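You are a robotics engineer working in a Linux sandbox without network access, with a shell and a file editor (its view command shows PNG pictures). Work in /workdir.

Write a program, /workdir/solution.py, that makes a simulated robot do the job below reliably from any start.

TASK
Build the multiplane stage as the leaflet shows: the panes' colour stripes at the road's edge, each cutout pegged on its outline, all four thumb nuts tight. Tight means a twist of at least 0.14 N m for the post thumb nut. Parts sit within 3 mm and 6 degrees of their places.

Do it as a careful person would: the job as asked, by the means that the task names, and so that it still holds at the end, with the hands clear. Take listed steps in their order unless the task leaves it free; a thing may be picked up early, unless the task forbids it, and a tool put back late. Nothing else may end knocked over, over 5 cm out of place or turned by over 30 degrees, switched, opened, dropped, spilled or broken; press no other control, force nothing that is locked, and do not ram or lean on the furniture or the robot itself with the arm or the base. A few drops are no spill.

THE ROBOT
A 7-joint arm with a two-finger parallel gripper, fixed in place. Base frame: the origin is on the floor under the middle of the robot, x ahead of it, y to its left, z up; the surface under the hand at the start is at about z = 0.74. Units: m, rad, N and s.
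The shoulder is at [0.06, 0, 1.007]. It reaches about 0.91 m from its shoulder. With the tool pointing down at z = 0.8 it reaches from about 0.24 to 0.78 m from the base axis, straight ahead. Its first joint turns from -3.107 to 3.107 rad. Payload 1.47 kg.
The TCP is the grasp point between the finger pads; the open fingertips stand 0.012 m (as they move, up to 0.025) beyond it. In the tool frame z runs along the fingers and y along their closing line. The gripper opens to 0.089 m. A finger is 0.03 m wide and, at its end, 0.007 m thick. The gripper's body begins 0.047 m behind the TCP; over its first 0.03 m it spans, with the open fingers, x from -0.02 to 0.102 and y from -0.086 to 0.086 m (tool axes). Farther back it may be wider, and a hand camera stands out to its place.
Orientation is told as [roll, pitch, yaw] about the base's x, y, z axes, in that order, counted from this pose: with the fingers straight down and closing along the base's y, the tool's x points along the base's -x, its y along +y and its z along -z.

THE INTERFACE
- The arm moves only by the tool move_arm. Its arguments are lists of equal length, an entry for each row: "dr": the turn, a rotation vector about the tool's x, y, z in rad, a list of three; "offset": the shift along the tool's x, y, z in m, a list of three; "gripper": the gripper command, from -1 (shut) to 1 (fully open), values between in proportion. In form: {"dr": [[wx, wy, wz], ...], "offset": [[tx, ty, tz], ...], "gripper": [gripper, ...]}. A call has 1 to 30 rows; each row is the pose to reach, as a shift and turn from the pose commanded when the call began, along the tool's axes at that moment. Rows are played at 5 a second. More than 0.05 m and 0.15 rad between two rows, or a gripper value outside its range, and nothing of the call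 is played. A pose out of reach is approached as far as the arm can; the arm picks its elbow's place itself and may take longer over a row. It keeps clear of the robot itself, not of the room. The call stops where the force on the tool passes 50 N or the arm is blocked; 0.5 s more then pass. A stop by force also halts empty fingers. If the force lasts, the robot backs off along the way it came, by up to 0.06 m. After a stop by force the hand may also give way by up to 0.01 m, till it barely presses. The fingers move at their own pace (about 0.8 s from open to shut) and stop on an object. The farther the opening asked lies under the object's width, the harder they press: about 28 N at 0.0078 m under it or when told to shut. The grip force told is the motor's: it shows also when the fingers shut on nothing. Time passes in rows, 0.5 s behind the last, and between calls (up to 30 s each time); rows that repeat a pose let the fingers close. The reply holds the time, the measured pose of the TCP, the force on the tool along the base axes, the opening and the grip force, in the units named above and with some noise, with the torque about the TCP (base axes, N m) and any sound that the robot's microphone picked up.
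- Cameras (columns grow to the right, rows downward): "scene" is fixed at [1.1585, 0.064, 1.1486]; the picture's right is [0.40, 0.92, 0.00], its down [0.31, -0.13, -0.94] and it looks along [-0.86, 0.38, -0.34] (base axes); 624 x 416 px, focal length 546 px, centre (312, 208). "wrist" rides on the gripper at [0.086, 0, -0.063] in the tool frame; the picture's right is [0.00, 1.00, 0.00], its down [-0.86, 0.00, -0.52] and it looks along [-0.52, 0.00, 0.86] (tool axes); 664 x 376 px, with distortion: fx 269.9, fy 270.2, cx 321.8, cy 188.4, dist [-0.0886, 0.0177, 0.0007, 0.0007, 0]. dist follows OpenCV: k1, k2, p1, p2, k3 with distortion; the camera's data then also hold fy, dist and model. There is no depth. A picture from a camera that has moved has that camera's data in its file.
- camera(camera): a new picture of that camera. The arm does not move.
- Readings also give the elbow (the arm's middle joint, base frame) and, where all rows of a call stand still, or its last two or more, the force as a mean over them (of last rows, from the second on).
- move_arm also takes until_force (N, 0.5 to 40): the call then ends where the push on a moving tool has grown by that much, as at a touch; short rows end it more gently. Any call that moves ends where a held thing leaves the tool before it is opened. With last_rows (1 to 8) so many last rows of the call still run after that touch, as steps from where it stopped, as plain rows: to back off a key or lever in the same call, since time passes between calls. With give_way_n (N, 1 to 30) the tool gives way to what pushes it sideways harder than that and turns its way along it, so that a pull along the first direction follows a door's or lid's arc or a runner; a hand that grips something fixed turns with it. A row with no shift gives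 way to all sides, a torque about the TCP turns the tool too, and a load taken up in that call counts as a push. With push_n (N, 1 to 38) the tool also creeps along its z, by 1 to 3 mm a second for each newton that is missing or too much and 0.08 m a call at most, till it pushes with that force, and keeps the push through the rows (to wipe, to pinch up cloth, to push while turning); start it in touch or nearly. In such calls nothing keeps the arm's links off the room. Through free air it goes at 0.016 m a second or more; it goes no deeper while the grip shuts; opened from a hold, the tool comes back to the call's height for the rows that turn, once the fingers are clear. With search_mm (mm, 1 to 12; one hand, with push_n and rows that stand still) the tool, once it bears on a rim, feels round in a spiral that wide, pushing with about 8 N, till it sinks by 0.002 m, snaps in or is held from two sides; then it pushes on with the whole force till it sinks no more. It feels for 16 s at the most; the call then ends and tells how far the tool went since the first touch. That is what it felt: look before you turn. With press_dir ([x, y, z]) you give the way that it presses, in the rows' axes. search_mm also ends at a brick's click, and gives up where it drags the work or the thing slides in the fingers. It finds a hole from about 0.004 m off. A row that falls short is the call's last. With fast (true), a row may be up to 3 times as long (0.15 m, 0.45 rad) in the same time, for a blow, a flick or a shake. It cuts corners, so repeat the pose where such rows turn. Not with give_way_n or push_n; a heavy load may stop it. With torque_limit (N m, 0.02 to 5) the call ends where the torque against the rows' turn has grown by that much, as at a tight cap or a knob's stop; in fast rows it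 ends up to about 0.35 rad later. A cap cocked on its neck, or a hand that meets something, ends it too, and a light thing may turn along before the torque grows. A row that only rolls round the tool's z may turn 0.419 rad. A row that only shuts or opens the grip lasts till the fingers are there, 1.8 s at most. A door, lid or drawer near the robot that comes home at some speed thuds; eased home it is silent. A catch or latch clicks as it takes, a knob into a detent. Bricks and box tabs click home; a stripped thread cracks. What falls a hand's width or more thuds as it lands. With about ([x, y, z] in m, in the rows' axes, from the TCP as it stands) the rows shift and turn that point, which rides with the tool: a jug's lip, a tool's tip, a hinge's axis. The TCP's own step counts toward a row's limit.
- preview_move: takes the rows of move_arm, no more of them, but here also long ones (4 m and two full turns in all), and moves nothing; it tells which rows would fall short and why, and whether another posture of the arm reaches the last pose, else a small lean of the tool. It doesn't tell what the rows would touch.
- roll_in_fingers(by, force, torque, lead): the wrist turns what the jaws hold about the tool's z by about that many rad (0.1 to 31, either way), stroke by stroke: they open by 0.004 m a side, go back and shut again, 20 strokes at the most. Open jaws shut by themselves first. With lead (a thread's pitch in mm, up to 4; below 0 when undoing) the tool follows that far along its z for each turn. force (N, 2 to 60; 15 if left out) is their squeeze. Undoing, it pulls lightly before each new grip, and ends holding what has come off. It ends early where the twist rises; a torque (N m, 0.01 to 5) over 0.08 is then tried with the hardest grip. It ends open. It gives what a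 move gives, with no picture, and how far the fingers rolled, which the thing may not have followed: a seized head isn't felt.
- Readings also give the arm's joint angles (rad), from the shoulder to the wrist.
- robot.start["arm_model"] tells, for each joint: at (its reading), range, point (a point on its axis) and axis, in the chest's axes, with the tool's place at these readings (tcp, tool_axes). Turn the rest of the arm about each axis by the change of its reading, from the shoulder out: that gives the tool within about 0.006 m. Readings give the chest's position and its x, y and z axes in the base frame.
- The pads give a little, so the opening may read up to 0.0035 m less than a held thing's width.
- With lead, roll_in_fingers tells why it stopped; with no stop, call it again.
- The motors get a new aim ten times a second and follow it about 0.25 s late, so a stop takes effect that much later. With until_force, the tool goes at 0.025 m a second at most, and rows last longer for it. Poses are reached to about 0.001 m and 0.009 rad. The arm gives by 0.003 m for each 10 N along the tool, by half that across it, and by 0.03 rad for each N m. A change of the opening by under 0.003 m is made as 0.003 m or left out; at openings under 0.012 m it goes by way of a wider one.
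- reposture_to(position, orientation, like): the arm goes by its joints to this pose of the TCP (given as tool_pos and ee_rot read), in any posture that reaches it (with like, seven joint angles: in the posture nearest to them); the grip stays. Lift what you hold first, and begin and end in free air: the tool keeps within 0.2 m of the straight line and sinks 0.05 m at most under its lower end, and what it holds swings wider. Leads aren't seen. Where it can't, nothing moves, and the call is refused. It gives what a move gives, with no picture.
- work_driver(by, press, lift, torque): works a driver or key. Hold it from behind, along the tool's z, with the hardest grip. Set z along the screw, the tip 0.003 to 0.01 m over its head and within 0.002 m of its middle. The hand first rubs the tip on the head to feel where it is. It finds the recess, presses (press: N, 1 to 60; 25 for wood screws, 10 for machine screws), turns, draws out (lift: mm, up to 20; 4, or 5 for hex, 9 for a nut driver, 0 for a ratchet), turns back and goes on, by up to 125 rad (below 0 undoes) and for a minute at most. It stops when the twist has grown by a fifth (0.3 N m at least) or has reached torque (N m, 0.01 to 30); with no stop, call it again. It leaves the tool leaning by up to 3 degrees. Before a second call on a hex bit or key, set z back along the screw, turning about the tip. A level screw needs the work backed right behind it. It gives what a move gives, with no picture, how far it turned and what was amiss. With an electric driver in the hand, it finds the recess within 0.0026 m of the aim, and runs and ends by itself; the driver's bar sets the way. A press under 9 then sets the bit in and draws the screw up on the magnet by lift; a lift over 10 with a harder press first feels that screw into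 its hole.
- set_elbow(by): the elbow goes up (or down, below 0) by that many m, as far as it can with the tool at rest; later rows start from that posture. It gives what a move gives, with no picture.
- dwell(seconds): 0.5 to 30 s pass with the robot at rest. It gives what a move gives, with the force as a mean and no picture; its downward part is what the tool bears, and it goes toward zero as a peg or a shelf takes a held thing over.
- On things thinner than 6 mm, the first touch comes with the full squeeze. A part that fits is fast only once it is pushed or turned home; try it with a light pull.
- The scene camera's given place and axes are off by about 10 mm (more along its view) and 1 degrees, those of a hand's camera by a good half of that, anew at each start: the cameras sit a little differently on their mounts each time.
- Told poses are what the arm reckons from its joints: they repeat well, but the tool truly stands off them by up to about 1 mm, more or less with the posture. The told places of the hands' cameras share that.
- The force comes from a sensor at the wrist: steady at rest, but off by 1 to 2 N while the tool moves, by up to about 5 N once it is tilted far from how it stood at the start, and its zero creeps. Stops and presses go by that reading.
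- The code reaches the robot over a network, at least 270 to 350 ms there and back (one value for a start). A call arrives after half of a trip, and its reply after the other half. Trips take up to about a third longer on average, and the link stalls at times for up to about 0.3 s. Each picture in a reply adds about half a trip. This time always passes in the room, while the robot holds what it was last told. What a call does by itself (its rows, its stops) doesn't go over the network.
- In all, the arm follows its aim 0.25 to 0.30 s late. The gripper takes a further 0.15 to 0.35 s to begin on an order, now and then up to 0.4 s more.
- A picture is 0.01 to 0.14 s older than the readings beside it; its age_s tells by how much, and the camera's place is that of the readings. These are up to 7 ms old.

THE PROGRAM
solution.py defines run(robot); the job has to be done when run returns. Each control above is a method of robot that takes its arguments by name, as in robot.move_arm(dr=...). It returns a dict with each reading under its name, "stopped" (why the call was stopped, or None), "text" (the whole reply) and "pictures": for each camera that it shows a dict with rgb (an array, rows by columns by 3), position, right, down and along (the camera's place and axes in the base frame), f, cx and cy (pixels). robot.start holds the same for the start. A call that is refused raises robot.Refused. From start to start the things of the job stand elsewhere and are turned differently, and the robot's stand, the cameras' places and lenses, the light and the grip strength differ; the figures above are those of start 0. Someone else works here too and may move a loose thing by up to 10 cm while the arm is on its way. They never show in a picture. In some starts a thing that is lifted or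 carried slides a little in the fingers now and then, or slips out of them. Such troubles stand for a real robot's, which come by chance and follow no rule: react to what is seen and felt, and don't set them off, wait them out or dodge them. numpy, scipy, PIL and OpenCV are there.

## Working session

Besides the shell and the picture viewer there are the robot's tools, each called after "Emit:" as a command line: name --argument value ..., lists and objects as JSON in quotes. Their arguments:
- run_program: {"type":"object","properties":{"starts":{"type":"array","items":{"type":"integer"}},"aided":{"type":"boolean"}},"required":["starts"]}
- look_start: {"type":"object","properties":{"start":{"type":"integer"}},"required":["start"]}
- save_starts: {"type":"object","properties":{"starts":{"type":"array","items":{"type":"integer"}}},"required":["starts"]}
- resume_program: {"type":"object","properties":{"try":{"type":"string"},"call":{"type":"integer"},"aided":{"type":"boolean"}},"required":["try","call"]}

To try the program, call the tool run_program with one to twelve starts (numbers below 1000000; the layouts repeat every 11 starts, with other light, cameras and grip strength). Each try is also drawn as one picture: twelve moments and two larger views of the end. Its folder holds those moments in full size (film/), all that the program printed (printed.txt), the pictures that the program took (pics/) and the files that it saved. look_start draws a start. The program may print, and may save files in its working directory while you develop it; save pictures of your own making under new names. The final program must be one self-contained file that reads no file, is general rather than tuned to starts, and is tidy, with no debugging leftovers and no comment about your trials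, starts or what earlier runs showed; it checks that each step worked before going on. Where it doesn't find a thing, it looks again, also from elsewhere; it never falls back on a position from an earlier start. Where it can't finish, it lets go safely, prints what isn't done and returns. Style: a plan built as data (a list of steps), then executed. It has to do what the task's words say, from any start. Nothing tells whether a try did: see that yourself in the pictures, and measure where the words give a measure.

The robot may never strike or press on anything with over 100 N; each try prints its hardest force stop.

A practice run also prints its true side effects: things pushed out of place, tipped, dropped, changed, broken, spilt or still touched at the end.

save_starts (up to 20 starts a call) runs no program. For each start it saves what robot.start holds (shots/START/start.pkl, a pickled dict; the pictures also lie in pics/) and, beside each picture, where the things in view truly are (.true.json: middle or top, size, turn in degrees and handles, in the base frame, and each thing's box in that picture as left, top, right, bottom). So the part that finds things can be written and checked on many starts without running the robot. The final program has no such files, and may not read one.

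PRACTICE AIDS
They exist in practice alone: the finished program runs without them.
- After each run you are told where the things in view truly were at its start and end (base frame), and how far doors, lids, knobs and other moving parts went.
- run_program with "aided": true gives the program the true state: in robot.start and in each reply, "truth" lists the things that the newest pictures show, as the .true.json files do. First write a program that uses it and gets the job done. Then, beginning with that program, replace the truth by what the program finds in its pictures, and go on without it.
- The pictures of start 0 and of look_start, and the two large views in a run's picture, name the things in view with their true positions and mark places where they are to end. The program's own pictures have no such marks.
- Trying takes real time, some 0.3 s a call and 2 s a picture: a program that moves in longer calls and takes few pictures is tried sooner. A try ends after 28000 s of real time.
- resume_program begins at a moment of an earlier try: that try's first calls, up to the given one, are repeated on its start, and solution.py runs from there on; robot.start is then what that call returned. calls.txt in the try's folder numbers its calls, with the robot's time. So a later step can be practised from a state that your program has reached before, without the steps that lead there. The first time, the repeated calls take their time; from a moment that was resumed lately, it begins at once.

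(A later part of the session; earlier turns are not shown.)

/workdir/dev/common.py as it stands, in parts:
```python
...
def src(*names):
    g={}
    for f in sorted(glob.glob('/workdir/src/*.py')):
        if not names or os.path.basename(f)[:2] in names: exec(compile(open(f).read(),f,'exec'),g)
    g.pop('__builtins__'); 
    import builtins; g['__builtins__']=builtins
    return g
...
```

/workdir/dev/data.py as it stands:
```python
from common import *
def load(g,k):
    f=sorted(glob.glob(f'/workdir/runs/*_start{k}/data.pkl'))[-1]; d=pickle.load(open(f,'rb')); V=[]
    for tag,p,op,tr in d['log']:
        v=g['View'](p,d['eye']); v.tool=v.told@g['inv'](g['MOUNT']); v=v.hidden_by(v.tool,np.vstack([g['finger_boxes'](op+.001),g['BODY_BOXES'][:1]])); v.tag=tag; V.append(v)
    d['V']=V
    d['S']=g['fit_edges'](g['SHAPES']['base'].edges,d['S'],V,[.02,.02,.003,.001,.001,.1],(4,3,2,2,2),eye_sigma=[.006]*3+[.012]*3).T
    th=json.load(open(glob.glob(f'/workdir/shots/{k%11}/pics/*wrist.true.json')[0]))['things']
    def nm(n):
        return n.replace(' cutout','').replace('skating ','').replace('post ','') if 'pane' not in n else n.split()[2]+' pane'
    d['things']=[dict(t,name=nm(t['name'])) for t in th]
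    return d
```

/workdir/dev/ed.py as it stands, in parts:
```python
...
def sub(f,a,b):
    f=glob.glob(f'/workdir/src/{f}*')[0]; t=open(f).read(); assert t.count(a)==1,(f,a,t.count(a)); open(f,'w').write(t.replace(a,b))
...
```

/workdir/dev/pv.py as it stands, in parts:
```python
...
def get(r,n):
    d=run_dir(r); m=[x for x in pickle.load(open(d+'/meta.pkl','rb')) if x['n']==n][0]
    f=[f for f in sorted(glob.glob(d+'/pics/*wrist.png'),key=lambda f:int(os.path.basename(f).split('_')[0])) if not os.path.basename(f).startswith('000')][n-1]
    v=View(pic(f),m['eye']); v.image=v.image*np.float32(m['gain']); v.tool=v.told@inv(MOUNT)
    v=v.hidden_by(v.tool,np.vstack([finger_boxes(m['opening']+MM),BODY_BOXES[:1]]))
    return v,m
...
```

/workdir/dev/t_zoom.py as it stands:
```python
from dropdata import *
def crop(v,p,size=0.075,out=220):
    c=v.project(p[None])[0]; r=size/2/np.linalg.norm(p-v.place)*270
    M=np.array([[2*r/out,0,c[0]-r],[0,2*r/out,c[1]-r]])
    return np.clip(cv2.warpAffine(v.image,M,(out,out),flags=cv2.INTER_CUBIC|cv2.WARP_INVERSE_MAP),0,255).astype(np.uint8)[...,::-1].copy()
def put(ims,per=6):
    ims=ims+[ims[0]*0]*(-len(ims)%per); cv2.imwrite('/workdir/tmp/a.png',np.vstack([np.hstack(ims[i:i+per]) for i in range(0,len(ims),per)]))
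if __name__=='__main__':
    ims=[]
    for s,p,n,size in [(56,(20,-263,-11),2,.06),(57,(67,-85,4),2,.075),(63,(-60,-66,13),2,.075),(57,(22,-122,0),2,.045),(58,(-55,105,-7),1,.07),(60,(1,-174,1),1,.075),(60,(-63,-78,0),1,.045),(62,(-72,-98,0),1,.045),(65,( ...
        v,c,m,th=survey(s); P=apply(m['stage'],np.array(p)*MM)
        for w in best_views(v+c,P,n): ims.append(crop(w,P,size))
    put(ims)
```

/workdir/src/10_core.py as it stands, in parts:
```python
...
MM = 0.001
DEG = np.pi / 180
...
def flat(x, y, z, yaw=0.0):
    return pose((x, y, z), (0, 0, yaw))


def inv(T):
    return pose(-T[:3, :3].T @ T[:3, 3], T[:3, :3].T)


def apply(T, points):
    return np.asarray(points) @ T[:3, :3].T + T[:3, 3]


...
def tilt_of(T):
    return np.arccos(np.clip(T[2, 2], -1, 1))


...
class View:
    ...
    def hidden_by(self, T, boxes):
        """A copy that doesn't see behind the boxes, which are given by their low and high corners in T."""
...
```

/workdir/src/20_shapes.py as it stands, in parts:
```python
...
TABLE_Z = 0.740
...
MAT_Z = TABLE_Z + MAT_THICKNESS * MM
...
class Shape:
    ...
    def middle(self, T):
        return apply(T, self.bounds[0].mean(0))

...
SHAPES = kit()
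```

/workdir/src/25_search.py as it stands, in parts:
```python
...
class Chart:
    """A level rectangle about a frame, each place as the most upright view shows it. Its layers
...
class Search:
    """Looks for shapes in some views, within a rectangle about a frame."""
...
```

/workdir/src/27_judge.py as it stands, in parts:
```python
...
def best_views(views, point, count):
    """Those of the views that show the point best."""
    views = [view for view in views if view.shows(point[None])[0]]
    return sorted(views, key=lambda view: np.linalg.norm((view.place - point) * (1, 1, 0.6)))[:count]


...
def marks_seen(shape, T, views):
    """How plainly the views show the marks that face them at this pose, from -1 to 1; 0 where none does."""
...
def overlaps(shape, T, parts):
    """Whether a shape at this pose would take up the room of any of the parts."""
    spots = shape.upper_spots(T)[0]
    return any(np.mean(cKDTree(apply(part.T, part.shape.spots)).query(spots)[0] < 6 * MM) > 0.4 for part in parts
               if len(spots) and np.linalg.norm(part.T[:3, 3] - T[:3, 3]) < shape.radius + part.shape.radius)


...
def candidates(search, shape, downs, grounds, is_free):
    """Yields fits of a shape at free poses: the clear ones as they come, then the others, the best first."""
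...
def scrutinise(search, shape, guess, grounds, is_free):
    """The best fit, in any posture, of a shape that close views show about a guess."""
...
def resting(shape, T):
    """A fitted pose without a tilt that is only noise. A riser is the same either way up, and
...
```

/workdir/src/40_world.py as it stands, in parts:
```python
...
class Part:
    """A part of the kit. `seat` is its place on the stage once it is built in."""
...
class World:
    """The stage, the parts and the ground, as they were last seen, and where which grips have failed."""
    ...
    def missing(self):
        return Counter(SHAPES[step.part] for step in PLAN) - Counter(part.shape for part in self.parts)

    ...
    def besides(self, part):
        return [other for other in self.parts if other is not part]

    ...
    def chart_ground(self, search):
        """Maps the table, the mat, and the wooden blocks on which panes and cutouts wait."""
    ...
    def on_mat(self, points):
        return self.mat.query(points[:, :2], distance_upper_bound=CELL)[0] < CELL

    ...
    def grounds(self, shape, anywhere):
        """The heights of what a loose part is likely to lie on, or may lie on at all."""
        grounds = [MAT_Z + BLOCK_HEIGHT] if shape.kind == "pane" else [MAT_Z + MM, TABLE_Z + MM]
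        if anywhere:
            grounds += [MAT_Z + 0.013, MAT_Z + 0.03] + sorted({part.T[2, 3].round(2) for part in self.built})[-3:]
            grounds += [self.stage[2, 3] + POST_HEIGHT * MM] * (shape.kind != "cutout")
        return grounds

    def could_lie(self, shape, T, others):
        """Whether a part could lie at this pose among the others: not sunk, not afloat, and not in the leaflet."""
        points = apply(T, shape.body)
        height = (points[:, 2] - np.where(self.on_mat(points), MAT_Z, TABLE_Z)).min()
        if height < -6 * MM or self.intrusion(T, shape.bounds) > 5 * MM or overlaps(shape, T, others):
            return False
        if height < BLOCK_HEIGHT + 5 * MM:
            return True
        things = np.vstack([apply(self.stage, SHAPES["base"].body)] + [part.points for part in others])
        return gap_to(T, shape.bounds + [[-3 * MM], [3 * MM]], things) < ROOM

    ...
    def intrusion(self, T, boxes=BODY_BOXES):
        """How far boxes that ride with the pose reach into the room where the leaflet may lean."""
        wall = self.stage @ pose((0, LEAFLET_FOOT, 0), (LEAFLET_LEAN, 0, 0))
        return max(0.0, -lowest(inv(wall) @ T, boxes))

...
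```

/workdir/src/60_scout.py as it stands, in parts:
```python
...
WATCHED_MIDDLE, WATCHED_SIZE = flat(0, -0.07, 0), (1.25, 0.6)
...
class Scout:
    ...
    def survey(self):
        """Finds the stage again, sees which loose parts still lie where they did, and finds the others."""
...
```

```bash
cd /workdir; cat src/70_build*
```

```text
# ---------------------------------------------------------------- building

HOVER = 3 * MM
TIGHT, TWIST, PITCH, LEAST_TURN, SWEEP = 0.14, 0.22, 1.0, 27.0, 0.031
ATTEMPTS, FETCHES = 10, 7


def guide_points(shape):
    """The holes or pegs by which a part finds its seat."""
    if shape.kind == "cutout":
        return np.c_[shape.pegs * MM, np.full(2, -shape.height)]
    xs, ys = {"pane": (POST_X, POST_Y), "riser": (0, POST_Y), "nut": (0, 0)}[shape.kind]
    return np.array([(x * MM, y * MM, -shape.height) for x in (-xs, xs) for y in (-ys, ys)])


def probes(shape):
    """Offsets from its seat at which to offer a part, till it goes in."""
    turns = [flat(0, 0, 0, turn * DEG) for turn in (12, -12, 24, -24) if shape.hides_pegs]
    return [np.eye(4)] * 2 + turns + [flat(*xy, 0) for xy in circle(0, 0, 1.4 * MM, count=6)[[0, 3, 1, 4, 2, 5]]]


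def is_in_seat(shape, T, seat):
    """Whether a part at T sits in a seat; a nut may still be on its way down the thread."""
    error, folds = difference(T, seat), 0 if shape.hides_pegs else shape.folds
    if shape.kind == "nut":
        return np.hypot(*error[:2]) < 2.7 * MM and -2 * MM < error[2] < 9 * MM and tilt_of(T) < 0.2
    return np.linalg.norm(error[:3]) < 2.7 * MM and tilt_of(T) < 4 * DEG and abs(wrap(folds * (yaw_of(T) - yaw_of(seat)))) <= folds * 5 * DEG


def twist_reached(stop):
    """The twist at which the rolling of a nut ended, from the reason given."""
    figure = re.search(r"about ([\d.]+) N m", stop)
    return float(figure[1]) if figure else TWIST * ("rose to the torque" in stop)


class Builder(Scout):
    """Carries out the steps of the plan."""

    def __init__(self, robot):
        super().__init__(robot)
        self.remaining, self.grip, self.turned = list(PLAN), None, 0.0

    # ---- taking and letting go

    def reach_for(self, part, grip):
        """Brings the open fingers round a part, looking at it twice on the way in; returns the grip as it then is."""
        arm, name, views = self.arm, part.shape.name, []
        arm.width = min(FULL_OPENING, grip.opening)
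        self.travel(self.aloft(nudged(grip.tool, STANDOFF * grip.way_in + 0.05 * grip.lift), grip.lift))
        for standoff in (STANDOFF, 0.025):
            views.append(arm.look())
            self.refit(part, views)
            grip = grip_for(grip.way, part.T)
            if Site(self.world, part, part.T, UNDER_WAY).taking(grip) == np.inf:
                raise Rethink(f"the {name} lies otherwise than it seemed")
            self.go(nudged(grip.tool, standoff * grip.way_in), step=0.025)
        if arm.slide(grip.tool[:3, 3] - arm.aim[:3, 3], 4, 4 * MM):
            short = (arm.T[:3, 3] - grip.tool[:3, 3]) @ grip.way_in
            log("approach stopped", short * 1000)
            self.go(nudged(arm.aim, (MM if short < 1.5 * MM else STANDOFF) * grip.way_in), step=0.02)
            if short >= 1.5 * MM:
                self.lose(part, "has something in the way of the fingers")
        return grip

    def take(self, part, grip):
        """Picks a part up and sees how it sits in the fingers."""
        arm = self.arm
        log("TAKE", part.shape.name, inv(self.world.stage) @ part.T, grip)
        self.world.failures.append((part.T[:3, 3], grip.way))
        grip = self.reach_for(part, grip)
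        miss = inv(arm.T) @ grip.tool
        arm.set_opening(0)
        log("gripped", arm.opening, grip.width, difference(miss, np.eye(4)) * 1000)
        if not -4.5 * MM < arm.opening - grip.width < 3 * MM:
            arm.set_opening(min(FULL_OPENING, max(grip.opening, arm.opening + 4 * MM)))
            self.go(nudged(arm.aim, STANDOFF * grip.way_in), step=0.02)
            self.lose(part, "was not gripped as meant")
        holds = [nudged(miss @ hold, (0, -miss[1, 3], 0)) for hold in grip.holds]
        self.held, self.hold, self.grip = part, holds[0], grip
        self.go(raised(arm.aim, 6 * MM), step=3 * MM)
        self.rise(grip.lift)
        self.refit_hold(arm.look(), holds)

    def let_go(self):
        """Opens the fingers a little and draws them away upwards."""
        arm, part = self.arm, self.held
        part.T = arm.T @ self.hold
        arm.set_opening(min(FULL_OPENING, arm.opening + MM + RELEASE_GAP))
        self.held = None
        self.go(nudged(arm.aim, 0.02 * upward(arm.aim)), step=5 * MM)
        self.rise()

    def lower(self, by, force, step):
        """Lowers the load till it bears on something; tells whether it does."""
        arm = self.arm
        bottom = arm.aim[2, 3] - by
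        while arm.aim[2, 3] > bottom + 0.5 * MM:
            before = arm.T[2, 3]
            stopped = arm.slide((0, 0, bottom - arm.aim[2, 3]), force, step)
            log("lower", stopped, (arm.T[2, 3] - bottom) * 1000, np.array(arm.reading["ft_force"]), arm.reading["ft_torque"])
            self.check_load(stopped and "left the tool" in arm.reading["text"])
            if not stopped or before - arm.T[2, 3] < 0.5 * MM:
                return stopped
        return False

    def put_down(self, T, insist=False):
        """Sets the load down at a pose on the table; tells whether it did. Unless it insists, it
        gives up a place where the load meets something too soon."""
        arm = self.arm
        log("PUT DOWN", inv(self.world.stage) @ T)
        self.travel(raised(T, 0.035) @ inv(self.hold))
        self.refit_hold(arm.look(), [self.hold])
        self.go(raised(T, 0.03) @ inv(self.hold), step=0.01)
        self.lower(0.022, 3, 5 * MM) or self.lower(0.013, 2, 1.5 * MM)
        height = (arm.T @ self.hold)[2, 3] - T[2, 3]
        log("put down at", height * 1000)
        if height > 7 * MM and not insist:
            return False
        self.go(raised(arm.aim, 0.5 * MM))
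        self.let_go()
        return True

    # ---- moving a part to where it can be taken better

    def outlook(self, part):
        """The step in which a part will be built in, and the world as it will be by then."""
        index = [step.part for step in self.remaining].index(part.shape.name)
        return self.remaining[index], self.world.after(self.remaining[:index])

    def fetch(self, part):
        """Moves a part to a place from which it can be taken to its seat, or turns it nearer to face up."""
        grip = choose_grip(self.world, part)[1]
        if not grip:
            return self.make_room(part)
        place = choose_rest(self.world, part, grip, grip.holds[0], *self.outlook(part))
        if place is None:
            self.world.failures.append((part.T[:3, 3], grip.way))
            raise Rethink(f"there's no place to set the {part.shape.name} down")
        self.take(part, grip)
        self.set_aside(place)

    def set_aside(self, place=None):
        """Sets the load down at the place or, if that won't do, at another, and sees how it has come to lie."""
        world, part = self.world, self.held
        for last_try in (False, False, False, True):
            if place is None or Site(world, part, place, UNDER_WAY).lowering(place @ inv(self.hold), self.grip.width, 0) == np.inf:
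                place = choose_rest(world, part, self.grip, self.hold, *self.outlook(part))
            place = part.T if place is None else place
            with suppress(Rethink):
                self.put_down(place, insist=last_try)
            if not self.held:
                return self.review(part)
            world.block(place, part.shape)
            place = None
        raise Trouble(f"there's no place to set the {part.shape.name} down")

    def review(self, part):
        """Sees how a part that was just let go has come to lie. A disc that was let go tipped and
        stands level has its pegs across the axis that it was tipped about."""
        shape, released = part.shape, resting(part.shape, part.T)
        fit = self.inspect(shape, landed(shape, released), part)
        if not fit:
            self.lose(part, "isn't where it was set down")
        part.T = resting(shape, fit.T)
        if shape.hides_pegs:
            stands_level = tilt_of(part.T) < 0.2 and abs(tilt_of(released) - DISC_TIP) < 0.1
            if stands_level:
                part.T = flat(*part.T[:3, 3], yaw_of(released) + np.pi / 2)
            part.pegs_known = stands_level or 0.2 < tilt_of(part.T) < FALLEN

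    def make_room(self, part):
        """Moves away the nearest of the loose things that hem a part in."""
        near = cKDTree(part.points)
        gaps = {other: near.query(other.points)[0].min() for other in self.world.loose if other is not part}
        for other in sorted(gaps, key=gaps.get):
            if gaps[other] < 0.05 and choose_grip(self.world, other)[1]:
                return self.fetch(other)
        raise Trouble(f"there's no way to grip the {part.shape.name}")

    def clear_the_way(self):
        """Fetches the parts for later steps that lie on others, or that the growing stage would keep the hand from."""
        world = self.world
        for part in world.loose:
            step, later = self.outlook(part)
            if step is not self.remaining[0] and part.shape.kind != "pane":
                hemmed_in = np.linalg.norm(part.T[:2, 3] - world.stage[:2, 3]) < 0.2 and not choose_grip(later, part, step, limit=EASY)[1]
                if (hemmed_in or world.is_perched(part)) and choose_grip(world, part)[1]:
                    self.fetch(part)

    # ---- seating

    def support(self, step, view):
        """The stage's frame as the step's part finds it: a cutout goes by the pane that it stands on."""
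        self.follow_stage(view)
        if SHAPES[step.part].kind != "cutout":
            return self.world.stage
        pane = [part for part in self.world.built if part.shape.kind == "pane"][-1]
        over = [part for part in self.world.built if part.seat[2, 3] > pane.seat[2, 3]]
        fit = fit_edges(pane.shape.edges, pane.T, [self.masked(view, over)], (MM, MM, 0.3 * MM, 0.002, 0.002, 0.01), (4, 3, 2, 2))
        log("pane", fit.score, difference(fit.T, pane.T) * 1000)
        return raised(fit.T, -pane.seat[2, 3])

    def insert(self, step):
        """Lowers the load into its seat, feeling round for it if need be; returns the seat."""
        arm, part, world = self.arm, self.held, self.world
        shape, entry, width = part.shape, entry_of(step), arm.opening
        site = Site(world, part, world.stage @ seat_of(step), UNDER_WAY)
        cost, yaw = site.seating(self.hold, width, entry)
        if cost == np.inf:
            raise Rethink(f"the {shape.name} can't be seated as it is held")
        seat = seat_of(step) @ flat(0, 0, 0, yaw)
        log("INSERT", step, cost)
        self.travel(raised(world.stage @ seat, entry + 0.012) @ inv(self.hold))
        for probe in probes(shape):
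            view = arm.look()
            self.refit_hold(view, [self.hold])
            goal = self.support(step, view) @ seat @ probe
            if Site(world, part, goal, UNDER_WAY).lowering(goal @ inv(self.hold), width, entry) == np.inf:
                log("probe skipped")
                continue
            hover = raised(goal, entry + HOVER) @ inv(self.hold)
            self.go(hover, step=0.01)
            error = arm.settle(hover, apply(self.hold, guide_points(shape)), 0.5 * MM if shape.kind == "nut" else 0.7 * MM, 4)
            log("settled", error * 1000)
            if self.press_home(shape, goal, entry):
                return seat
            self.go(raised(hover, 3 * MM), step=0.01)
        raise Trouble(f"the {shape.name} would not go into its seat")

    def press_home(self, shape, goal, entry):
        """Lowers the load from just over its entry; tells whether it got down to the goal."""
        def height():
            return (self.arm.T @ self.hold)[2, 3] - goal[2, 3]

        if shape.kind == "nut":
            return self.lower(HOVER + 4 * MM, 2, MM)
        self.lower(HOVER + 7 * MM, 1.5 if shape.kind == "pane" else 2, MM)
        log("entered", (height() - entry) * 1000)
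        if height() > entry - 2.5 * MM:
            return False
        if height() > 7 * MM:
            self.lower(height() - 4 * MM, 5, 4 * MM)
        if height() > -0.5 * MM:
            self.lower(height() + 2.5 * MM, 4, 1.5 * MM)
        log("home", difference(self.arm.T @ self.hold, goal) * 1000)
        return height() < 2.2 * MM

    def screw_down(self, nut, tool, seat):
        """Turns a nut that stands on its post down till it is tight, beginning at this tool pose.
        The fingers sweep all round, so their tips stay over whatever stands near the post."""
        arm = self.arm
        around = self.world.obstacles(seat[:3, 3], nut)
        distance = np.linalg.norm(around[:, :2] - seat[:2, 3], axis=1)
        floor = around[(distance > 8 * MM) & (distance < SWEEP), 2].max() + 1.8 * MM + SWEEP * np.sin(tilt_of(tool))
        travel = min(nut.T[2, 3] - seat[2, 3], tool[2, 3] - tip_reach(2 * NUT_RADIUS * MM) - floor)
        log("SCREW", (nut.T[2, 3] - seat[2, 3]) * 1000, travel * 1000, tilt_of(tool) / DEG)
        sunk, per_radian = min(travel, 0), PITCH * MM / (2 * np.pi)
        for _ in range(6):
            if arm.width:
                goal = raised(tool, -sunk) @ flat(0, 0, 0, yaw_of(inv(tool) @ arm.T))
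                self.go(raised(goal, 3 * MM), goal, step=0.01)
            lead = PITCH * float(np.clip((travel - sunk) / (13 * per_radian), 0.05, 1))
            reply = arm.adopt(arm.robot.roll_in_fingers(by=13, force=15, torque=TWIST, lead=lead))
            arm.width, self.turned = arm.opening, self.turned + reply["fingers rolled"]
            sunk = min(travel, sunk + reply["fingers rolled"] * per_radian)
            log("roll", difference(arm.T, tool)[:3] * 1000, tilt_of(inv(tool) @ arm.T) / DEG, arm.opening, reply["fingers rolled"], reply["stopped"])
            if arm.opening < 2 * NUT_RADIUS * MM + 3 * MM:
                self.lose(nut, "has left its post")
            if twist_reached(reply["stopped"] or "") >= 1.2 * TIGHT:
                break
        else:
            self.lose(nut, "doesn't get tight")
        if self.turned < LEAST_TURN:
            self.lose(nut, "sticks on its thread")

    def check_seat(self, part, seat):
        """Draws the hand away, and counts the part as built in if it is seen in its seat."""
        world, shape = self.world, part.shape
        self.rise()
        view = self.masked(self.arm.look(), [other for other in world.built if other.seat[2, 3] >= seat[2, 3] - MM])
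        fit = sighting(shape, world.stage @ seat, [view], (1.5 * MM, 1.5 * MM, 0.7 * MM, 0.01, 0.01, 0.04), (5, 4, 3, 2, 2))
        log("seated?", shape.name, fit.merit, fit.score, difference(inv(world.stage) @ fit.T, seat) * 1000)
        if fit.merit < DOUBTFUL and fit.score < CLEAR or not is_in_seat(shape, fit.T, world.stage @ seat):
            self.lose(part, "isn't seen in its seat")
        self.build_in(part, fit.T, seat)

    def build_in(self, part, T, seat):
        seen = inv(self.world.stage) @ T
        part.seat = flat(*seen[:2, 3], seat[2, 3], yaw_of(seen))
        self.world.move_stage(self.world.stage)

    def finish(self, part, step):
        """Ends a step whose part was found in its seat: a nut there is never lifted, only tightened."""
        world = self.world
        log("FINISH", step)
        if part.shape.kind != "nut":
            return self.build_in(part, part.T, seat_of(step))
        grip = choose_grip(world, part, step)[1]
        if not grip:
            raise Trouble("the thumb nut on its post can't be reached")
        self.arm.width = grip.width + 0.012
        self.travel(raised(grip.tool, 0.03))
        self.follow_stage(self.arm.look())
        seat = world.stage @ seat_of(step)
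        self.screw_down(part, nudged(grip.tool, (seat[:3, 3] - part.T[:3, 3]) * (1, 1, 0)), seat)
        self.check_seat(part, seat_of(step))

    def bring(self, part, grip, step):
        """Takes a part to its seat and leaves it there; a nut is tightened."""
        arm = self.arm
        self.take(part, grip)
        seat = self.insert(step)
        if part.shape.kind == "nut":
            part.T, self.turned = arm.T @ self.hold, 0.0
            self.go(raised(arm.aim, 0.7 * MM))
            self.held = None
            self.screw_down(part, arm.aim, self.world.stage @ seat)
        else:
            self.let_go()
        self.check_seat(part, seat)

    # ---- steps

    def install(self, step):
        """Brings a part to its seat, by way of better places and postures if need be."""
        world = self.world
        for fetched in range(FETCHES):
            parts = [part for part in world.loose if part.shape.name == step.part]
            if not parts:
                raise Trouble(f"no {step.part} was found")
            for part in parts:
                if is_in_seat(part.shape, part.T, world.stage @ seat_of(step)):
                    return self.finish(part, step)
            parts = [part for part in parts if world.is_perched(part)] or parts
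            (cost, grip), part = min(((choose_grip(world, part, step, limit=12), part) for part in parts), key=lambda choice: choice[0][0])
            log("STEP", step, cost)
            if grip and part.pegs_known and (cost < EASY or fetched or not choose_grip(world, part, limit=cost - 4)[1]):
                return self.bring(part, grip, step)
            self.fetch(part)
        raise Trouble(f"the {step.part} can't be taken to its seat")

    def carry_out(self, step):
        """Does a step. After any trouble it frees the hand, takes stock and tries again."""
        trouble, self.turned = None, 0.0
        for _ in range(ATTEMPTS):
            try:
                if self.held:
                    self.set_aside()
                if trouble and not isinstance(trouble, Rethink):
                    self.rise()
                    self.arm.width = FULL_OPENING
                    self.survey()
                if trouble or len(self.remaining) == len(PLAN):
                    self.clear_the_way()
                self.install(step)
                return self.remaining.pop(0)
            except Trouble as new:
                trouble = new
                log("TROUBLE", new)
        raise trouble

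    def withdraw(self):
        """Sets down what is still held and takes the hand clear."""
        try:
            if self.held:
                self.put_down(self.held.T, insist=True)
            self.rise()
            self.arm.width = FULL_OPENING
            self.go(drawn_in(raised(self.arm.aim, 0.06)))
        except Trouble as trouble:
            print(f"The hand could not be taken clear: {trouble}.")


def run(robot):
    builder = Builder(robot)
    dev_start(builder)  # dev
    try:
        builder.first_survey()
        for step in PLAN:
            builder.carry_out(step)
        print("The stage is built and its four nuts are tight.")
    except Trouble as trouble:
        print(f"Stopped, because {trouble}. Not done: {', '.join(step.part for step in builder.remaining)}.")
    builder.withdraw()
    dev_end(builder)  # dev
```

```bash
cd /workdir; cat dev/t_plan.py; cat dev/t_drop.py; cat dev/dropdata.py; cat dev/devlog.py; cat dev/x5.py; cat dev/ed.py; cat dev/lg.sh
```

```text
from data import *
import time
g=src(); exec(open('devlog.py').read(),g); globals().update(g); desc=g['_fmt']
for k in map(int,sys.argv[1:]):
    d=load(g,k); res,mat=pickle.load(open(f'/workdir/tmp/sur{k}.pkl','rb')); V=[v for v in d['V'] if v.tag=='survey']
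    for v in V: v.image*=np.float32(334/mat.sum())
    w=World(d['S']); w.parts=[Part(SHAPES[n],T) for n,Ts in res.items() for T in Ts]
    se=Search(V,d['S']@flat(.04,-.07,0),(1.15,.6)); w.chart_ground(se)
    t0=time.time(); out=[p.shape.name+' PERCHED' for p in w.parts if w.is_perched(p)]+[p.shape.name+' CANT' for p in w.parts if not w.could_lie(p.shape,p.T,w.besides(p))]
    def xy(T): return None if T is None else '(%d,%d)'%tuple(apply(inv(w.stage),T[:3,3])[:2]*1000)
    def fetch(p,step,later):
        t=time.time(); c,gr=choose_grip(w,p)
        if gr is None: out.append(step.part+' IMPOSSIBLE '+xy(p.T)); return
        T=choose_rest(w,p,gr,gr.holds[0],step,later); out.append('%s %s F %.1f %s -> %s [%.0fs]'%(step.part[:3],xy(p.T),c,desc(gr),xy(T),time.time()-t))
        if T is not None: p.T=T
    for p in w.loose:
        i=[s.part for s in PLAN].index(p.shape.name)
        if i and np.linalg.norm(p.T[:2,3]-w.stage[:2,3])<0.2:
            later=w.after(PLAN[:i])
            if not choose_grip(later,p,PLAN[i],limit=EASY)[1]: fetch(p,PLAN[i],later)
    out.append('|')
    for step in PLAN:
        ps=[p for p in w.loose if p.shape.name==step.part]
        (c,gr),p=min(((choose_grip(w,p,step,limit=12),p) for p in ps),key=lambda x:x[0][0])
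        if c>EASY and (gr is None or choose_grip(w,p,limit=c-4)[1]):
            fetch(p,step,w); c,gr=choose_grip(w,p,step)
        if c>4.5: out.append('%s: %.1f %s'%(step.part[:3],c,gr and desc(gr)))
        p.seat=seat_of(step); w.move_stage(w.stage)
    print('L',k%11,'%.0fs'%(time.time()-t0),'; '.join(out),flush=True)
from t_zoom import *
import time
def nm(n): return n.replace(' cutout','').replace('skating ','').replace('post ','') if 'pane' not in n else n.split()[2]+' pane'
out=[]
for s in map(int,sys.argv[1:]):
    V,C,m,th=survey(s); S=m['stage']; w=World(S); w.parts=[Part(SHAPES[n],T,seat) for n,T,seat in m['parts']]
    def masked(v):
        for p in w.built: v=v.hidden_by(p.T,p.shape.boxes)
        return v
    V=[masked(v) for v in V]; C=[masked(v) for v in C]
    se=Search(V[:7],S@WATCHED_MIDDLE,WATCHED_SIZE)
    wanted=Counter(SHAPES[st.part] for st in PLAN)-Counter(p.shape for p in w.parts)
    for sh in sorted(wanted,key=lambda x:-x.radius):
        t=time.time(); gr=[z-sh.height for z in w.levels(sh,True)]; misses=[]; n=0
        free=lambda T: not overlaps(sh,T,w.parts+misses)
        for f in candidates(se,sh,sh.downs,gr,free):
            c=sh.middle(f.T); vs=best_views(V+C,c,4); size=2*sh.radius+.14
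            g=scrutinise(Search(vs,flat(*c),(size,size)),sh,f.T,gr,free) or f
            c2=sh.middle(g.T); tr=[x for x in th if nm(x['name'])==sh.name]
            x=min(tr,key=lambda x:np.linalg.norm(c2-x['centre'])) if tr else None
            print(s,sh.name[:6],'%.2f t%d ->'%(f.merit,tilt_of(f.T)/DEG),'%.2f m%.1f t%d'%(g.merit,marks_seen(sh,g.T,vs),tilt_of(g.T)/DEG),np.round(apply(inv(S),c2)*1000).astype(int),
                  'true t%d e%.0f'%(x['tilt'],np.linalg.norm(c2-x['centre'])*1000) if x else '','%ds'%(time.time()-t),flush=True)
            out.append((s,sh.name,g.T,g.merit))
            if g.merit>.4: w.parts.append(Part(sh,g.T)); n+=1
            else: misses.append(Part(sh,f.T))
            if n==wanted[sh] or len(misses)==3: break
    pickle.dump(([(p.shape.name,p.T,p.seat) for p in w.parts],S),open(f'/workdir/tmp/drop{s}.pkl','wb'))
from pv import *
def survey(s):
    r=f'014_start{s}'; L=open(run_dir(r)+'/log.txt').read().split('\n')
    n0=[int(l.split()[1][1:]) for l in L if ' SURVEY' in l][0]
    M=pickle.load(open(run_dir(r)+'/meta.pkl','rb')); last=M[-1]['n']
    close=[int(l.split()[1][1:]) for l in L if ' CLOSE' in l]
    end=close[0] if close else last
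    views=[get(r,n)[0] for n in range(n0+1,end+1)]
    cl=[get(r,n)[0] for n in range(end+1,last+1)]
    tr=pickle.load(open(run_dir(r)+'/truth.pkl','rb')); things={}
    for x in tr[n0:]:
        for t in x or []: things[t['name'],tuple(np.round(t['centre'],2))]=t
    return views,cl,get(r,end)[1],list(things.values())
if __name__=='__main__':
    ims=[]
    for s in sys.argv[1:]:
        views,cl,m,things=survey(s)
        c=Chart(views[:7],m['stage']@flat(0,-0.06,0),(0.66,0.42)).picture[::-1]
        im=np.clip(c,0,255).astype(np.uint8)[...,::-1].copy(); cv2.putText(im,s,(3,14),0,.5,(0,0,255),1); ims.append(im)
    ims+=[ims[0]*0]*(len(ims)%2)
    cv2.imwrite('/workdir/tmp/a.png',np.vstack([np.hstack(ims[i:i+2]) for i in range(0,len(ims),2)]))


import pickle, time as _time
_B = {}
def _fmt(x):
    if isinstance(x, np.ndarray) and x.shape == (4, 4):
        return "<%.1f %.1f %.1f y%.1f t%.1f>" % (*(x[:3, 3] * 1000), yaw_of(x) / DEG, tilt_of(x) / DEG)
    if isinstance(x, np.ndarray):
        return "[" + " ".join("%.1f" % v for v in x) + "]"
    if isinstance(x, Grip):
        w = x.way
        return 'g%d,%d/%d f%d l%d d%.0f' % (w[0].point[0] * 1000, w[0].point[1] * 1000, w[0].angle / DEG if hasattr(w[0], 'angle') else 999 if w[0].axis[2] else np.arctan2(w[0].axis[1], w[0].axis[0]) / DEG + 1000, w.flip, round(w[2] / DEG), w[3] * 1000) + (' gap7' if w.gap < .01 else '') + ''.join(
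            ' %s%d' % (n, round(v)) for n, v in (('sh', w.shift * 1000), ('sk', w.skew / DEG), ('ro', w.roll / DEG), ('lev', w.level)) if v) + ('' if x.lift is UP else ' axial') + (' vin' if x.way_in @ x.tool[:3, 2] > -0.999 else '')
    if isinstance(x, (float, np.floating)):
        return "%.3g" % x
    if isinstance(x, Step):
        return "%s(%d,%d)" % x[:3]
    return str(x).replace("\n", " | ")
def log(*a):
    b = _B.get("b")
    with open("log.txt", "a") as f:
        print("%4d p%d" % (b.arm.reading["clock"] if b else 0, _B.get("n", 0)), *map(_fmt, a), file=f)
    if a[0] == "TROUBLE":
        _B.setdefault("t", []).append(str(a[1])[:60])
def dev_start(b):
    _B.update(b=b, n=1, meta=[])
    look = b.arm.look
    def counted():
        v = look(); _B["n"] += 1; w = b.world
        _B["meta"].append(dict(n=_B["n"], clock=b.arm.reading["clock"], eye=b.arm.eye.copy(), gain=b.arm.gain, opening=b.arm.opening, stage=w.stage, held=b.held and b.held.shape.name, hold=b.hold,
                               parts=[(p.shape.name, p.T, p.seat) for p in w.parts]))
        pickle.dump(_B["meta"], open("meta.pkl", "wb"))
        return v
    b.arm.look = counted
def dev_end(b):
    print("t", round(b.arm.reading["clock"]), "cpu", round(_time.process_time()), "troubles", _B.get("t"))


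def run(robot):
    camera = robot.camera
    class R:
        def __getattr__(s, k): return getattr(robot, k)
        def camera(s, **k):
            r = camera(**k); _B.setdefault("truth", []).append(r.get("truth")); pickle.dump(_B["truth"], open("truth.pkl", "wb")); return r
    b = Builder(R()); dev_start(b); arm = b.arm
    rng = np.random.default_rng(int(robot.start["pictures"]["wrist"]["rgb"][::7, ::7].sum()))
    b.first_survey(); w = b.world
    nb = int(rng.choice([0, 2, 5, 7]))
    try:
        for step in PLAN[:nb]:
            b.carry_out(step)
    except Trouble as t:
        log("TROUBLE", t)
    kinds = list(rng.permutation(["riser", "riser", "cutout", "cutout", "nut", "nut"])) + ["pane"]
    dropped = []
    for kind in kinds:
        ps = [p for p in w.loose if p.shape.kind == kind]
        for k in rng.permutation(len(ps))[:3]:
            part = ps[k]; step = b.outlook(part)[0]
            grip = choose_grip(w, part, step, limit=6)[1]
            if grip: break
        else: continue
        try:
            b.take(part, grip)
            cost, yaw = Site(w, part, w.stage @ seat_of(step), UNDER_WAY).seating(b.hold, arm.opening, entry_of(step))
            goal = b.aloft(raised(w.stage @ seat_of(step) @ flat(0, 0, 0, yaw), entry_of(step) + 0.012) @ inv(b.hold))
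            way = [arm.aim]
            for T in map(b.aloft, between(arm.aim, goal, b.hold[:3, 3])): way += between(way[-1], T, step=0.049, turn=0.148)
            way = way[1:27]; r = int(rng.integers(-2, max(1, len(way) - 3)))
            if r < 0:
                way = [arm.aim] * 3; r = 0
            way = way[:r + 4]
            rows = [inv(arm.aim) @ T for T in way]
            g = float(2 * (arm.opening + 0.012) / FULL_OPENING - 1)
            arm.adopt(robot.move_arm(dr=[rotvec(x).tolist() for x in rows], offset=[x[:3, 3].tolist() for x in rows], gripper=[-1.0 if i < r else g for i in range(len(rows))]))
            arm.width = arm.opening
            log("DROPPED", part.shape.name, r, len(way), inv(w.stage) @ arm.T @ b.hold)
        except Trouble as t:
            log("TROUBLE", t)
            if arm.opening > 3 * MM and b.held: arm.set_opening(arm.opening + 0.012)
        b.held = None; w.parts.remove(part); dropped.append(part.shape.name)
        try: b.rise()
        except Trouble: pass
    arm.width = FULL_OPENING
    log("SURVEY"); n0 = len(_B["truth"])
    for places, turn in SURVEY: b.look_round(places, turn)
    things = {}
    for tr in _B["truth"][n0:]:
        for t in tr or []:
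            things[t["name"], tuple(np.round(t["centre"], 2))] = t
    for t in things.values():
        c = np.array(t["centre"])
        if any(x in t["name"] for x in ("riser", "cutout", "pane", "nut")) and c[2] > 0.7 and not any(
                np.linalg.norm(p.T[:2, 3] - c[:2]) < 0.008 and p.shape.name.split()[0].replace("thumb", "nut") in t["name"] for p in w.parts):
            log("CLOSE", t["name"], (apply(inv(w.stage), c) * 1000), t["yaw"], t["tilt"], t["size"])
            for turn in (-130, -50):
                try: b.look_at(c, yaw_of(w.stage) + turn * DEG, 0.19)
                except Trouble as e: log("TROUBLE", e)
    print(nb, dropped)
import glob
def sub(f,a,b):
    f=glob.glob(f'/workdir/src/{f}*')[0]; t=open(f).read(); assert t.count(a)==1,(f,a,t.count(a)); open(f,'w').write(t.replace(a,b))
def cut(f,a,z,b):
    """replace from a up to (not including) z"""
    f=glob.glob(f'/workdir/src/{f}*')[0]; t=open(f).read(); assert t.count(a)==1,(f,a,t.count(a)); i=t.index(a); j=t.index(z,i+1) if z else len(t); open(f,'w').write(t[:i]+b+t[j:])
#!/bin/bash
# lg.sh run from to [pattern] : log lines between two clock times
awk -v a=$2 -v b=$3 '$1>=a && $1<=b' /workdir/runs/$1/log.txt | grep -E "${4:-.}" | grep -v " found " | sed -e 's/clock.*ft_force/F/; s/| chest position[^|]*| chest axes[^|]*//' | cut -c1-${W:-150}
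```

```bash
cd /workdir/dev; export OMP_NUM_THREADS=1 OPENBLAS_NUM_THREADS=1; cat > t_cant.py <<'E'
from data import *
g=src(); exec(open('devlog.py').read(),g); globals().update(g); desc=g['_fmt']
for k in range(22,33):
    d=load(g,k); res,mat=pickle.load(open(f'/workdir/tmp/sur{k}.pkl','rb')); V=[v for v in d['V'] if v.tag=='survey']
    for v in V: v.image*=np.float32(334/mat.sum())
    w=World(d['S']); w.parts=[Part(SHAPES[n],T) for n,Ts in res.items() for T in Ts]
    se=Search(V,d['S']@flat(.04,-.07,0),(1.15,.6)); w.chart_ground(se)
    o=[]
    for p in w.parts:
        pts=p.points; h=(pts[:,2]-np.where(w.on_mat(pts),MAT_Z,TABLE_Z)).min()
        if p.shape.kind=='pane' or tilt_of(p.T)>.4 or h>.004 or h<-.002: o.append('%s h%.0f i%.0f o%d t%d'%(p.shape.name[:5],h*1000,w.intrusion(p.T,p.shape.bounds)*1000,overlaps(p.shape,p.T,w.besides(p)),tilt_of(p.T)/DEG))
    print(k%11,'; '.join(o))
E
python t_cant.py
```

```text
0 blue  h9 i0 o0 t0; green h9 i0 o0 t0; purpl h8 i0 o0 t0
1 blue  h8 i0 o0 t0; green h0 i0 o0 t3; purpl h8 i0 o0 t0
2 blue  h7 i0 o0 t0; green h8 i0 o0 t0; purpl h-2 i63 o0 t8; house h0 i0 o0 t26; sun h0 i0 o0 t37
3 blue  h7 i0 o0 t0; green h7 i0 o0 t0; purpl h7 i0 o0 t0; sun h-1 i0 o0 t26
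4 blue  h8 i0 o0 t0; green h8 i0 o0 t0; purpl h7 i0 o0 t0
5 blue  h8 i0 o0 t0; green h-1 i0 o0 t7; purpl h8 i0 o0 t0
6 blue  h-0 i0 o0 t7; green h4 i0 o0 t6; purpl h9 i0 o0 t0; house h1 i0 o0 t28
7 blue  h8 i0 o0 t0; green h8 i0 o0 t0; purpl h8 i0 o0 t0; sun h0 i0 o0 t42
8 blue  h8 i0 o0 t0; green h8 i0 o0 t0; purpl h0 i0 o0 t8
9 blue  h7 i0 o0 t0; green h8 i0 o0 t0; purpl h7 i0 o0 t0; house h-0 i0 o0 t26; sun h-1 i0 o0 t23
10 blue  h8 i0 o0 t0; green h8 i0 o0 t0; purpl h-0 i25 o0 t5; sun h-1 i0 o0 t38
```

```bash
cd /workdir/dev; cat data.py; cat pv.py; python - <<'E'
import json,glob,numpy as np
for s in range(11):
    fs=glob.glob(f'/workdir/shots/{s}/pics/*.true.json')
    T={}
    for f in fs:
        j=json.load(open(f)); j=j if isinstance(j,list) else j.get('things',j)
        for t in j: T[t['name']]=t
    if s==0: print([ (k) for k in T])
    for k in T:
        if 'leaflet' in k or 'base' in k or 'purple' in k: print(s,k,{a:b for a,b in T[k].items() if a not in('box','name')})
E
```

```text
from common import *
def load(g,k):
    f=sorted(glob.glob(f'/workdir/runs/*_start{k}/data.pkl'))[-1]; d=pickle.load(open(f,'rb')); V=[]
    for tag,p,op,tr in d['log']:
        v=g['View'](p,d['eye']); v.tool=v.told@g['inv'](g['MOUNT']); v=v.hidden_by(v.tool,np.vstack([g['finger_boxes'](op+.001),g['BODY_BOXES'][:1]])); v.tag=tag; V.append(v)
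    d['V']=V
    d['S']=g['fit_edges'](g['SHAPES']['base'].edges,d['S'],V,[.02,.02,.003,.001,.001,.1],(4,3,2,2,2),eye_sigma=[.006]*3+[.012]*3).T
    th=json.load(open(glob.glob(f'/workdir/shots/{k%11}/pics/*wrist.true.json')[0]))['things']
    def nm(n):
        return n.replace(' cutout','').replace('skating ','').replace('post ','') if 'pane' not in n else n.split()[2]+' pane'
    d['things']=[dict(t,name=nm(t['name'])) for t in th]
    return d
"""pv.py run pics... : sheet of the program's pictures with the world overlaid (held part in magenta)."""
from common import *
g=src(); globals().update(g)
def run_dir(r): return sorted(glob.glob(f'/workdir/runs/*_start{r}' if '_' not in r else f'/workdir/runs/{r}'))[-1]
def get(r,n):
    d=run_dir(r); m=[x for x in pickle.load(open(d+'/meta.pkl','rb')) if x['n']==n][0]
    f=[f for f in sorted(glob.glob(d+'/pics/*wrist.png'),key=lambda f:int(os.path.basename(f).split('_')[0])) if not os.path.basename(f).startswith('000')][n-1]
    v=View(pic(f),m['eye']); v.image=v.image*np.float32(m['gain']); v.tool=v.told@inv(MOUNT)
    v=v.hidden_by(v.tool,np.vstack([finger_boxes(m['opening']+MM),BODY_BOXES[:1]]))
    return v,m
if __name__=='__main__':
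    ims=[]; a=sys.argv[1:]; mode='full'
    for x in a:
        if x in('full','tcp','raw'): mode=x; continue
        r,n=x.split(':'); v,m=get(r,int(n))
        items=[(SHAPES[m['held']].edges,v.tool@m['hold'])] if m['held'] else [(SHAPES[n_].edges,T) for n_,T,s in m['parts']]
        if mode=='raw': im=np.clip(v.image,0,255).astype(np.uint8)[...,::-1].copy()
        elif mode=='full': im=overlay(v,items,1)
        else:
            im=overlay(v,items,3); c=(v.project(apply(v.tool,[(0,0,.028)]))[0]*3).astype(int); im=cv2.copyMakeBorder(im,300,300,300,300,0)[c[1]+100:c[1]+476,c[0]+134:c[0]+466].copy()
        cv2.putText(im,x,(3,14),0,.5,(0,255,255),1); ims.append(im)
    per=1328//ims[0].shape[1]; ims+=[ims[0]*0]*(-len(ims)%min(per,len(ims)))
    cv2.imwrite('/workdir/tmp/a.png',np.vstack([np.hstack(ims[i:i+per]) for i in range(0,len(ims),per)]))
['tall riser', 'pane with blue grips', 'cloud cutout', 'sun cutout', 'medium riser', 'pane with green grips', 'house cutout', 'tree cutout', 'low riser', 'pane with purple grips', 'skating cat cutout', 'ramp cutout', 'post thumb nut']
0 pane with purple grips {'centre': [0.045, 0.535, 0.765], 'size': [0.208, 0.12, 0.016], 'yaw': 0.0, 'tilt': 0, 'foot_top_z': [0.757, 0.773]}
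1 pane with purple grips {'centre': [0.445, 0.523, 0.765], 'size': [0.208, 0.12, 0.016], 'yaw': -45.0, 'tilt': 0, 'foot_top_z': [0.757, 0.773]}
2 pane with purple grips {'centre': [0.121, 0.582, 0.763], 'size': [0.208, 0.12, 0.016], 'yaw': 76.0, 'tilt': 8, 'foot_top_z': [0.74, 0.787]}
3 pane with purple grips {'centre': [0.095, 0.585, 0.765], 'size': [0.208, 0.12, 0.016], 'yaw': 0.0, 'tilt': 0, 'foot_top_z': [0.757, 0.773]}
4 pane with purple grips {'centre': [0.685, 0.255, 0.765], 'size': [0.208, 0.12, 0.016], 'yaw': -90.0, 'tilt': 0, 'foot_top_z': [0.757, 0.773]}
5 pane with purple grips {'centre': [0.095, 0.535, 0.765], 'size': [0.208, 0.12, 0.016], 'yaw': 0.0, 'tilt': 0, 'foot_top_z': [0.757, 0.773]}
6 pane with purple grips {'centre': [0.095, 0.535, 0.765], 'size': [0.208, 0.12, 0.016], 'yaw': 0.0, 'tilt': 0, 'foot_top_z': [0.757, 0.773]}
7 pane with purple grips {'centre': [0.045, 0.585, 0.765], 'size': [0.208, 0.12, 0.016], 'yaw': 0.0, 'tilt': 0, 'foot_top_z': [0.757, 0.773]}
8 pane with purple grips {'centre': [0.485, 0.036, 0.764], 'size': [0.208, 0.12, 0.016], 'yaw': 92.0, 'tilt': 9, 'foot_top_z': [0.74, 0.788]}
9 pane with purple grips {'centre': [0.095, 0.585, 0.765], 'size': [0.208, 0.12, 0.016], 'yaw': 0.0, 'tilt': 0, 'foot_top_z': [0.757, 0.773]}
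10 pane with purple grips {'centre': [0.057, 0.548, 0.763], 'size': [0.208, 0.12, 0.016], 'yaw': -84.0, 'tilt': 6, 'foot_top_z': [0.749, 0.777]}
```

```bash
cd /workdir/dev; cat > t_top.py <<'E'
from data import *
g=src(); globals().update(g)
ims=[]
for k in map(int,sys.argv[1:]):
    d=load(g,k); V=[v for v in d['V'] if v.tag=='survey']
    c=Chart(V,d['S']@flat(0,0,-.008),(1.0,.6)); im=cv2.resize(np.clip(c.colours[::-1],0,255).astype(np.uint8)[...,::-1],None,fx=2,fy=2)
    cv2.line(im,(0,int((0.3-.115)/.0015)),(im.shape[1],int((0.3-.115)/.0015)),(0,0,255),1)
    ims.append(im)
cv2.imwrite('/workdir/tmp/a.png',np.vstack([np.hstack(ims[i:i+2]) for i in range(0,len(ims),2)]))
E
python t_top.py 24 32 30 29
```

```text
(no output)
```

View /workdir/tmp/a.png

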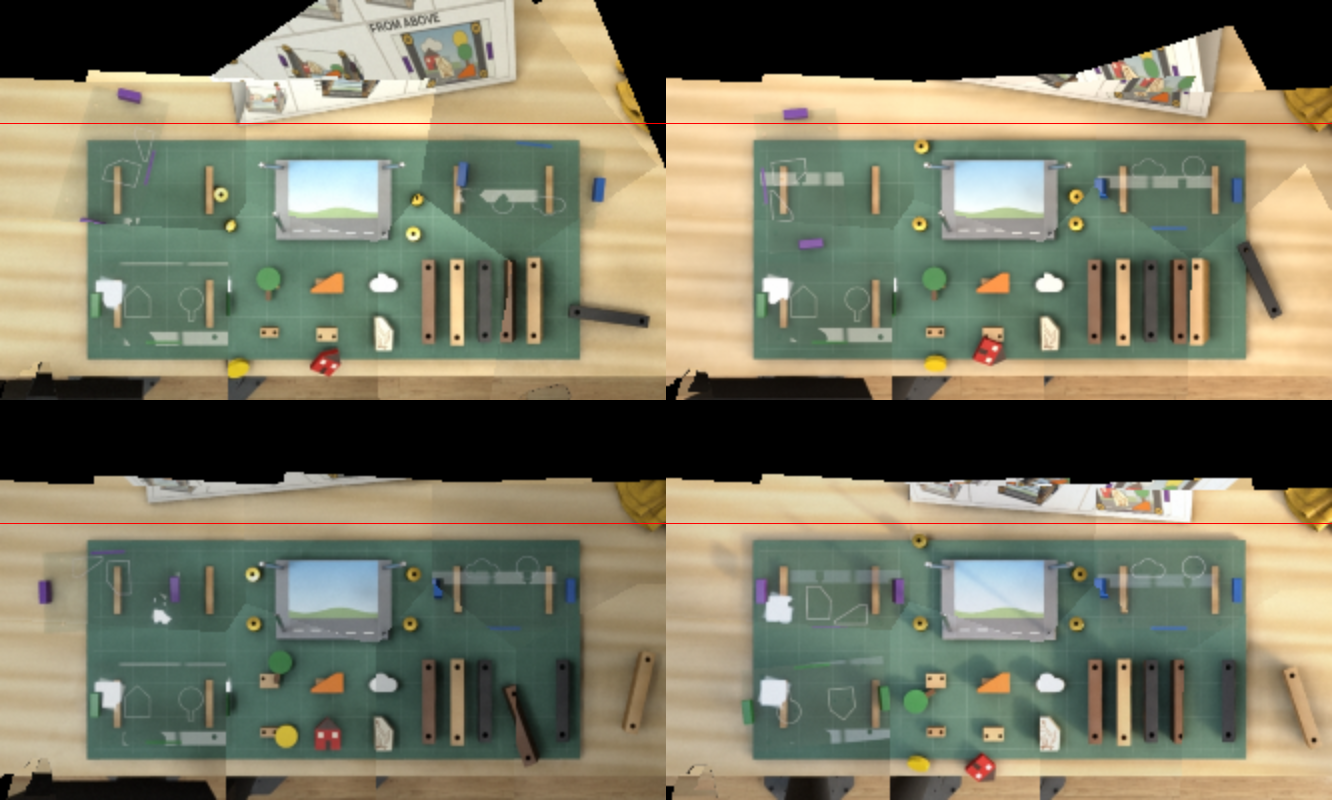

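```bash
cd /workdir/dev; export OMP_NUM_THREADS=1 OPENBLAS_NUM_THREADS=1; python - <<'E'
from ed import *
sub('40',"self.intrusion(T, shape.bounds) > 5 * MM or","self.intrusion(T, shape.bounds) > shape.radius or")
E
cat > t_drop.py <<'E'
from t_zoom import *
import time
def nm(n): return n.replace(' cutout','').replace('skating ','').replace('post ','') if 'pane' not in n else n.split()[2]+' pane'
out=[]
for s in map(int,sys.argv[1:]):
    V,C,m,th=survey(s); S=m['stage']; w=World(S); w.parts=[Part(SHAPES[n],T,seat) for n,T,seat in m['parts']]
    def masked(v):
        for p in w.built: v=v.hidden_by(p.T,p.shape.boxes)
        return v
    V=[masked(v) for v in V]; C=[masked(v) for v in C]
    se=Search(V[:7],S@WATCHED_MIDDLE,WATCHED_SIZE); w.chart_ground(se); new=[]
    for sh in sorted(w.missing,key=lambda x:-x.radius):
        t=time.time(); gr=w.grounds(sh,True); misses=[]
        free=lambda T: w.could_lie(sh,T,w.parts) and not overlaps(sh,T,misses)
        for f in candidates(se,sh,sh.downs,gr,free):
            c=sh.middle(f.T); vs=best_views(V+C,c,4); size=2*sh.radius+.13
            g=scrutinise(Search(vs,flat(*c),(size,size)),sh,f.T,gr,lambda T:w.could_lie(sh,T,w.parts)) or f
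            c2=sh.middle(g.T); tr=[x for x in th if nm(x['name'])==sh.name]
            x=min(tr,key=lambda x:np.linalg.norm(c2-x['centre'])) if tr else None
            print(s,sh.name[:6],'%.2f t%d ->'%(f.merit,tilt_of(f.T)/DEG),'%.2f m%.1f t%d'%(g.merit,marks_seen(sh,g.T,vs),tilt_of(g.T)/DEG),*np.round(apply(inv(S),c2)*1000).astype(int),
                  'true t%d e%.0f'%(x['tilt'],np.linalg.norm(c2-x['centre'])*1000) if x else '','%ds'%(time.time()-t),flush=True)
            if g.merit>.4: w.parts.append(Part(sh,resting(sh,g.T))); new.append(len(w.parts)-1)
            else: misses.append(Part(sh,f.T))
            if not w.missing[sh] or len(misses)==3: break
        else: print(s,sh.name,'NOT FOUND')
    w.chart_ground(se)
    pickle.dump(([(p.shape.name,p.T,p.seat) for p in w.parts],S,w.ground,w.mat.data,new),open(f'/workdir/tmp/drop{s}.pkl','wb'))
E
(python t_drop.py 56 57 58 59 60 > ../tmp/d1.txt 2>&1 &) ; timeout 570 python t_drop.py 61 62 63 64 65 > ../tmp/d2.txt 2>&1; sleep 5; cat ../tmp/d1.txt ../tmp/d2.txt
```

```text
56 purple 0.71 t0 -> 0.73 m0.0 t0 -261 17 6 true t0 e1 6s
56 low ri 0.57 t2 -> 0.52 m1.0 t1 217 -192 -2 true t0 e1 16s
56 low ri 0.55 t91 -> 0.45 m1.0 t1 345 -150 -1 true t0 e1 35s
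56 ramp 0.78 t14 -> 0.68 m0.0 t9 16 -133 -1 true t16 e4 5s
56 sun 0.73 t179 -> 0.79 m0.9 t178 21 -263 -12 true t180 e1 3s
56 thumb  0.60 t3 -> 0.62 m0.0 t3 -170 -81 -3 true t0 e1 2s
61 green  0.60 t1 -> 0.60 m0.0 t1 -228 -87 11 true t1 e1 7s
61 low ri 0.59 t109 -> 0.20 m0.9 t96 -407 -297 27 true t0 e608 18s
61 low ri 0.57 t108 -> 0.36 m0.0 t102 -240 -305 2 true t0 e458 28s
61 low ri 0.54 t0 -> 0.46 m1.0 t0 164 -92 -1 true t0 e1 36s
61 cat 0.78 t16 -> 0.76 m0.0 t16 39 -143 -2 true t17 e1 10s
Traceback (most recent call last):
  File "/workdir/dev/t_drop.py", line 15, in <module>
    for f in candidates(se,sh,sh.downs,gr,free):
             ~~~~~~~~~~^^^^^^^^^^^^^^^^^^^^^^^^
  File "/workdir/src/27_judge.py", line 74, in candidates
    places, unclear = likely_places(search, shape, downs, grounds, 10), []
                      ~~~~~~~~~~~~~^^^^^^^^^^^^^^^^^^^^^^^^^^^^^^^^^^^
  File "/workdir/src/27_judge.py", line 68, in likely_places
    places = [place for down in downs for ground in grounds for place in search.find(shape, down, ground, count)]
                                                                         ~~~~~~~~~~~^^^^^^^^^^^^^^^^^^^^^^^^^^^^
  File "/workdir/src/25_search.py", line 87, in find
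    upper = upper[::int(np.ceil(len(upper) / 70))]
            ~~~~~^^^^^^^^^^^^^^^^^^^^^^^^^^^^^^^^^
ValueError: slice step cannot be zero
```

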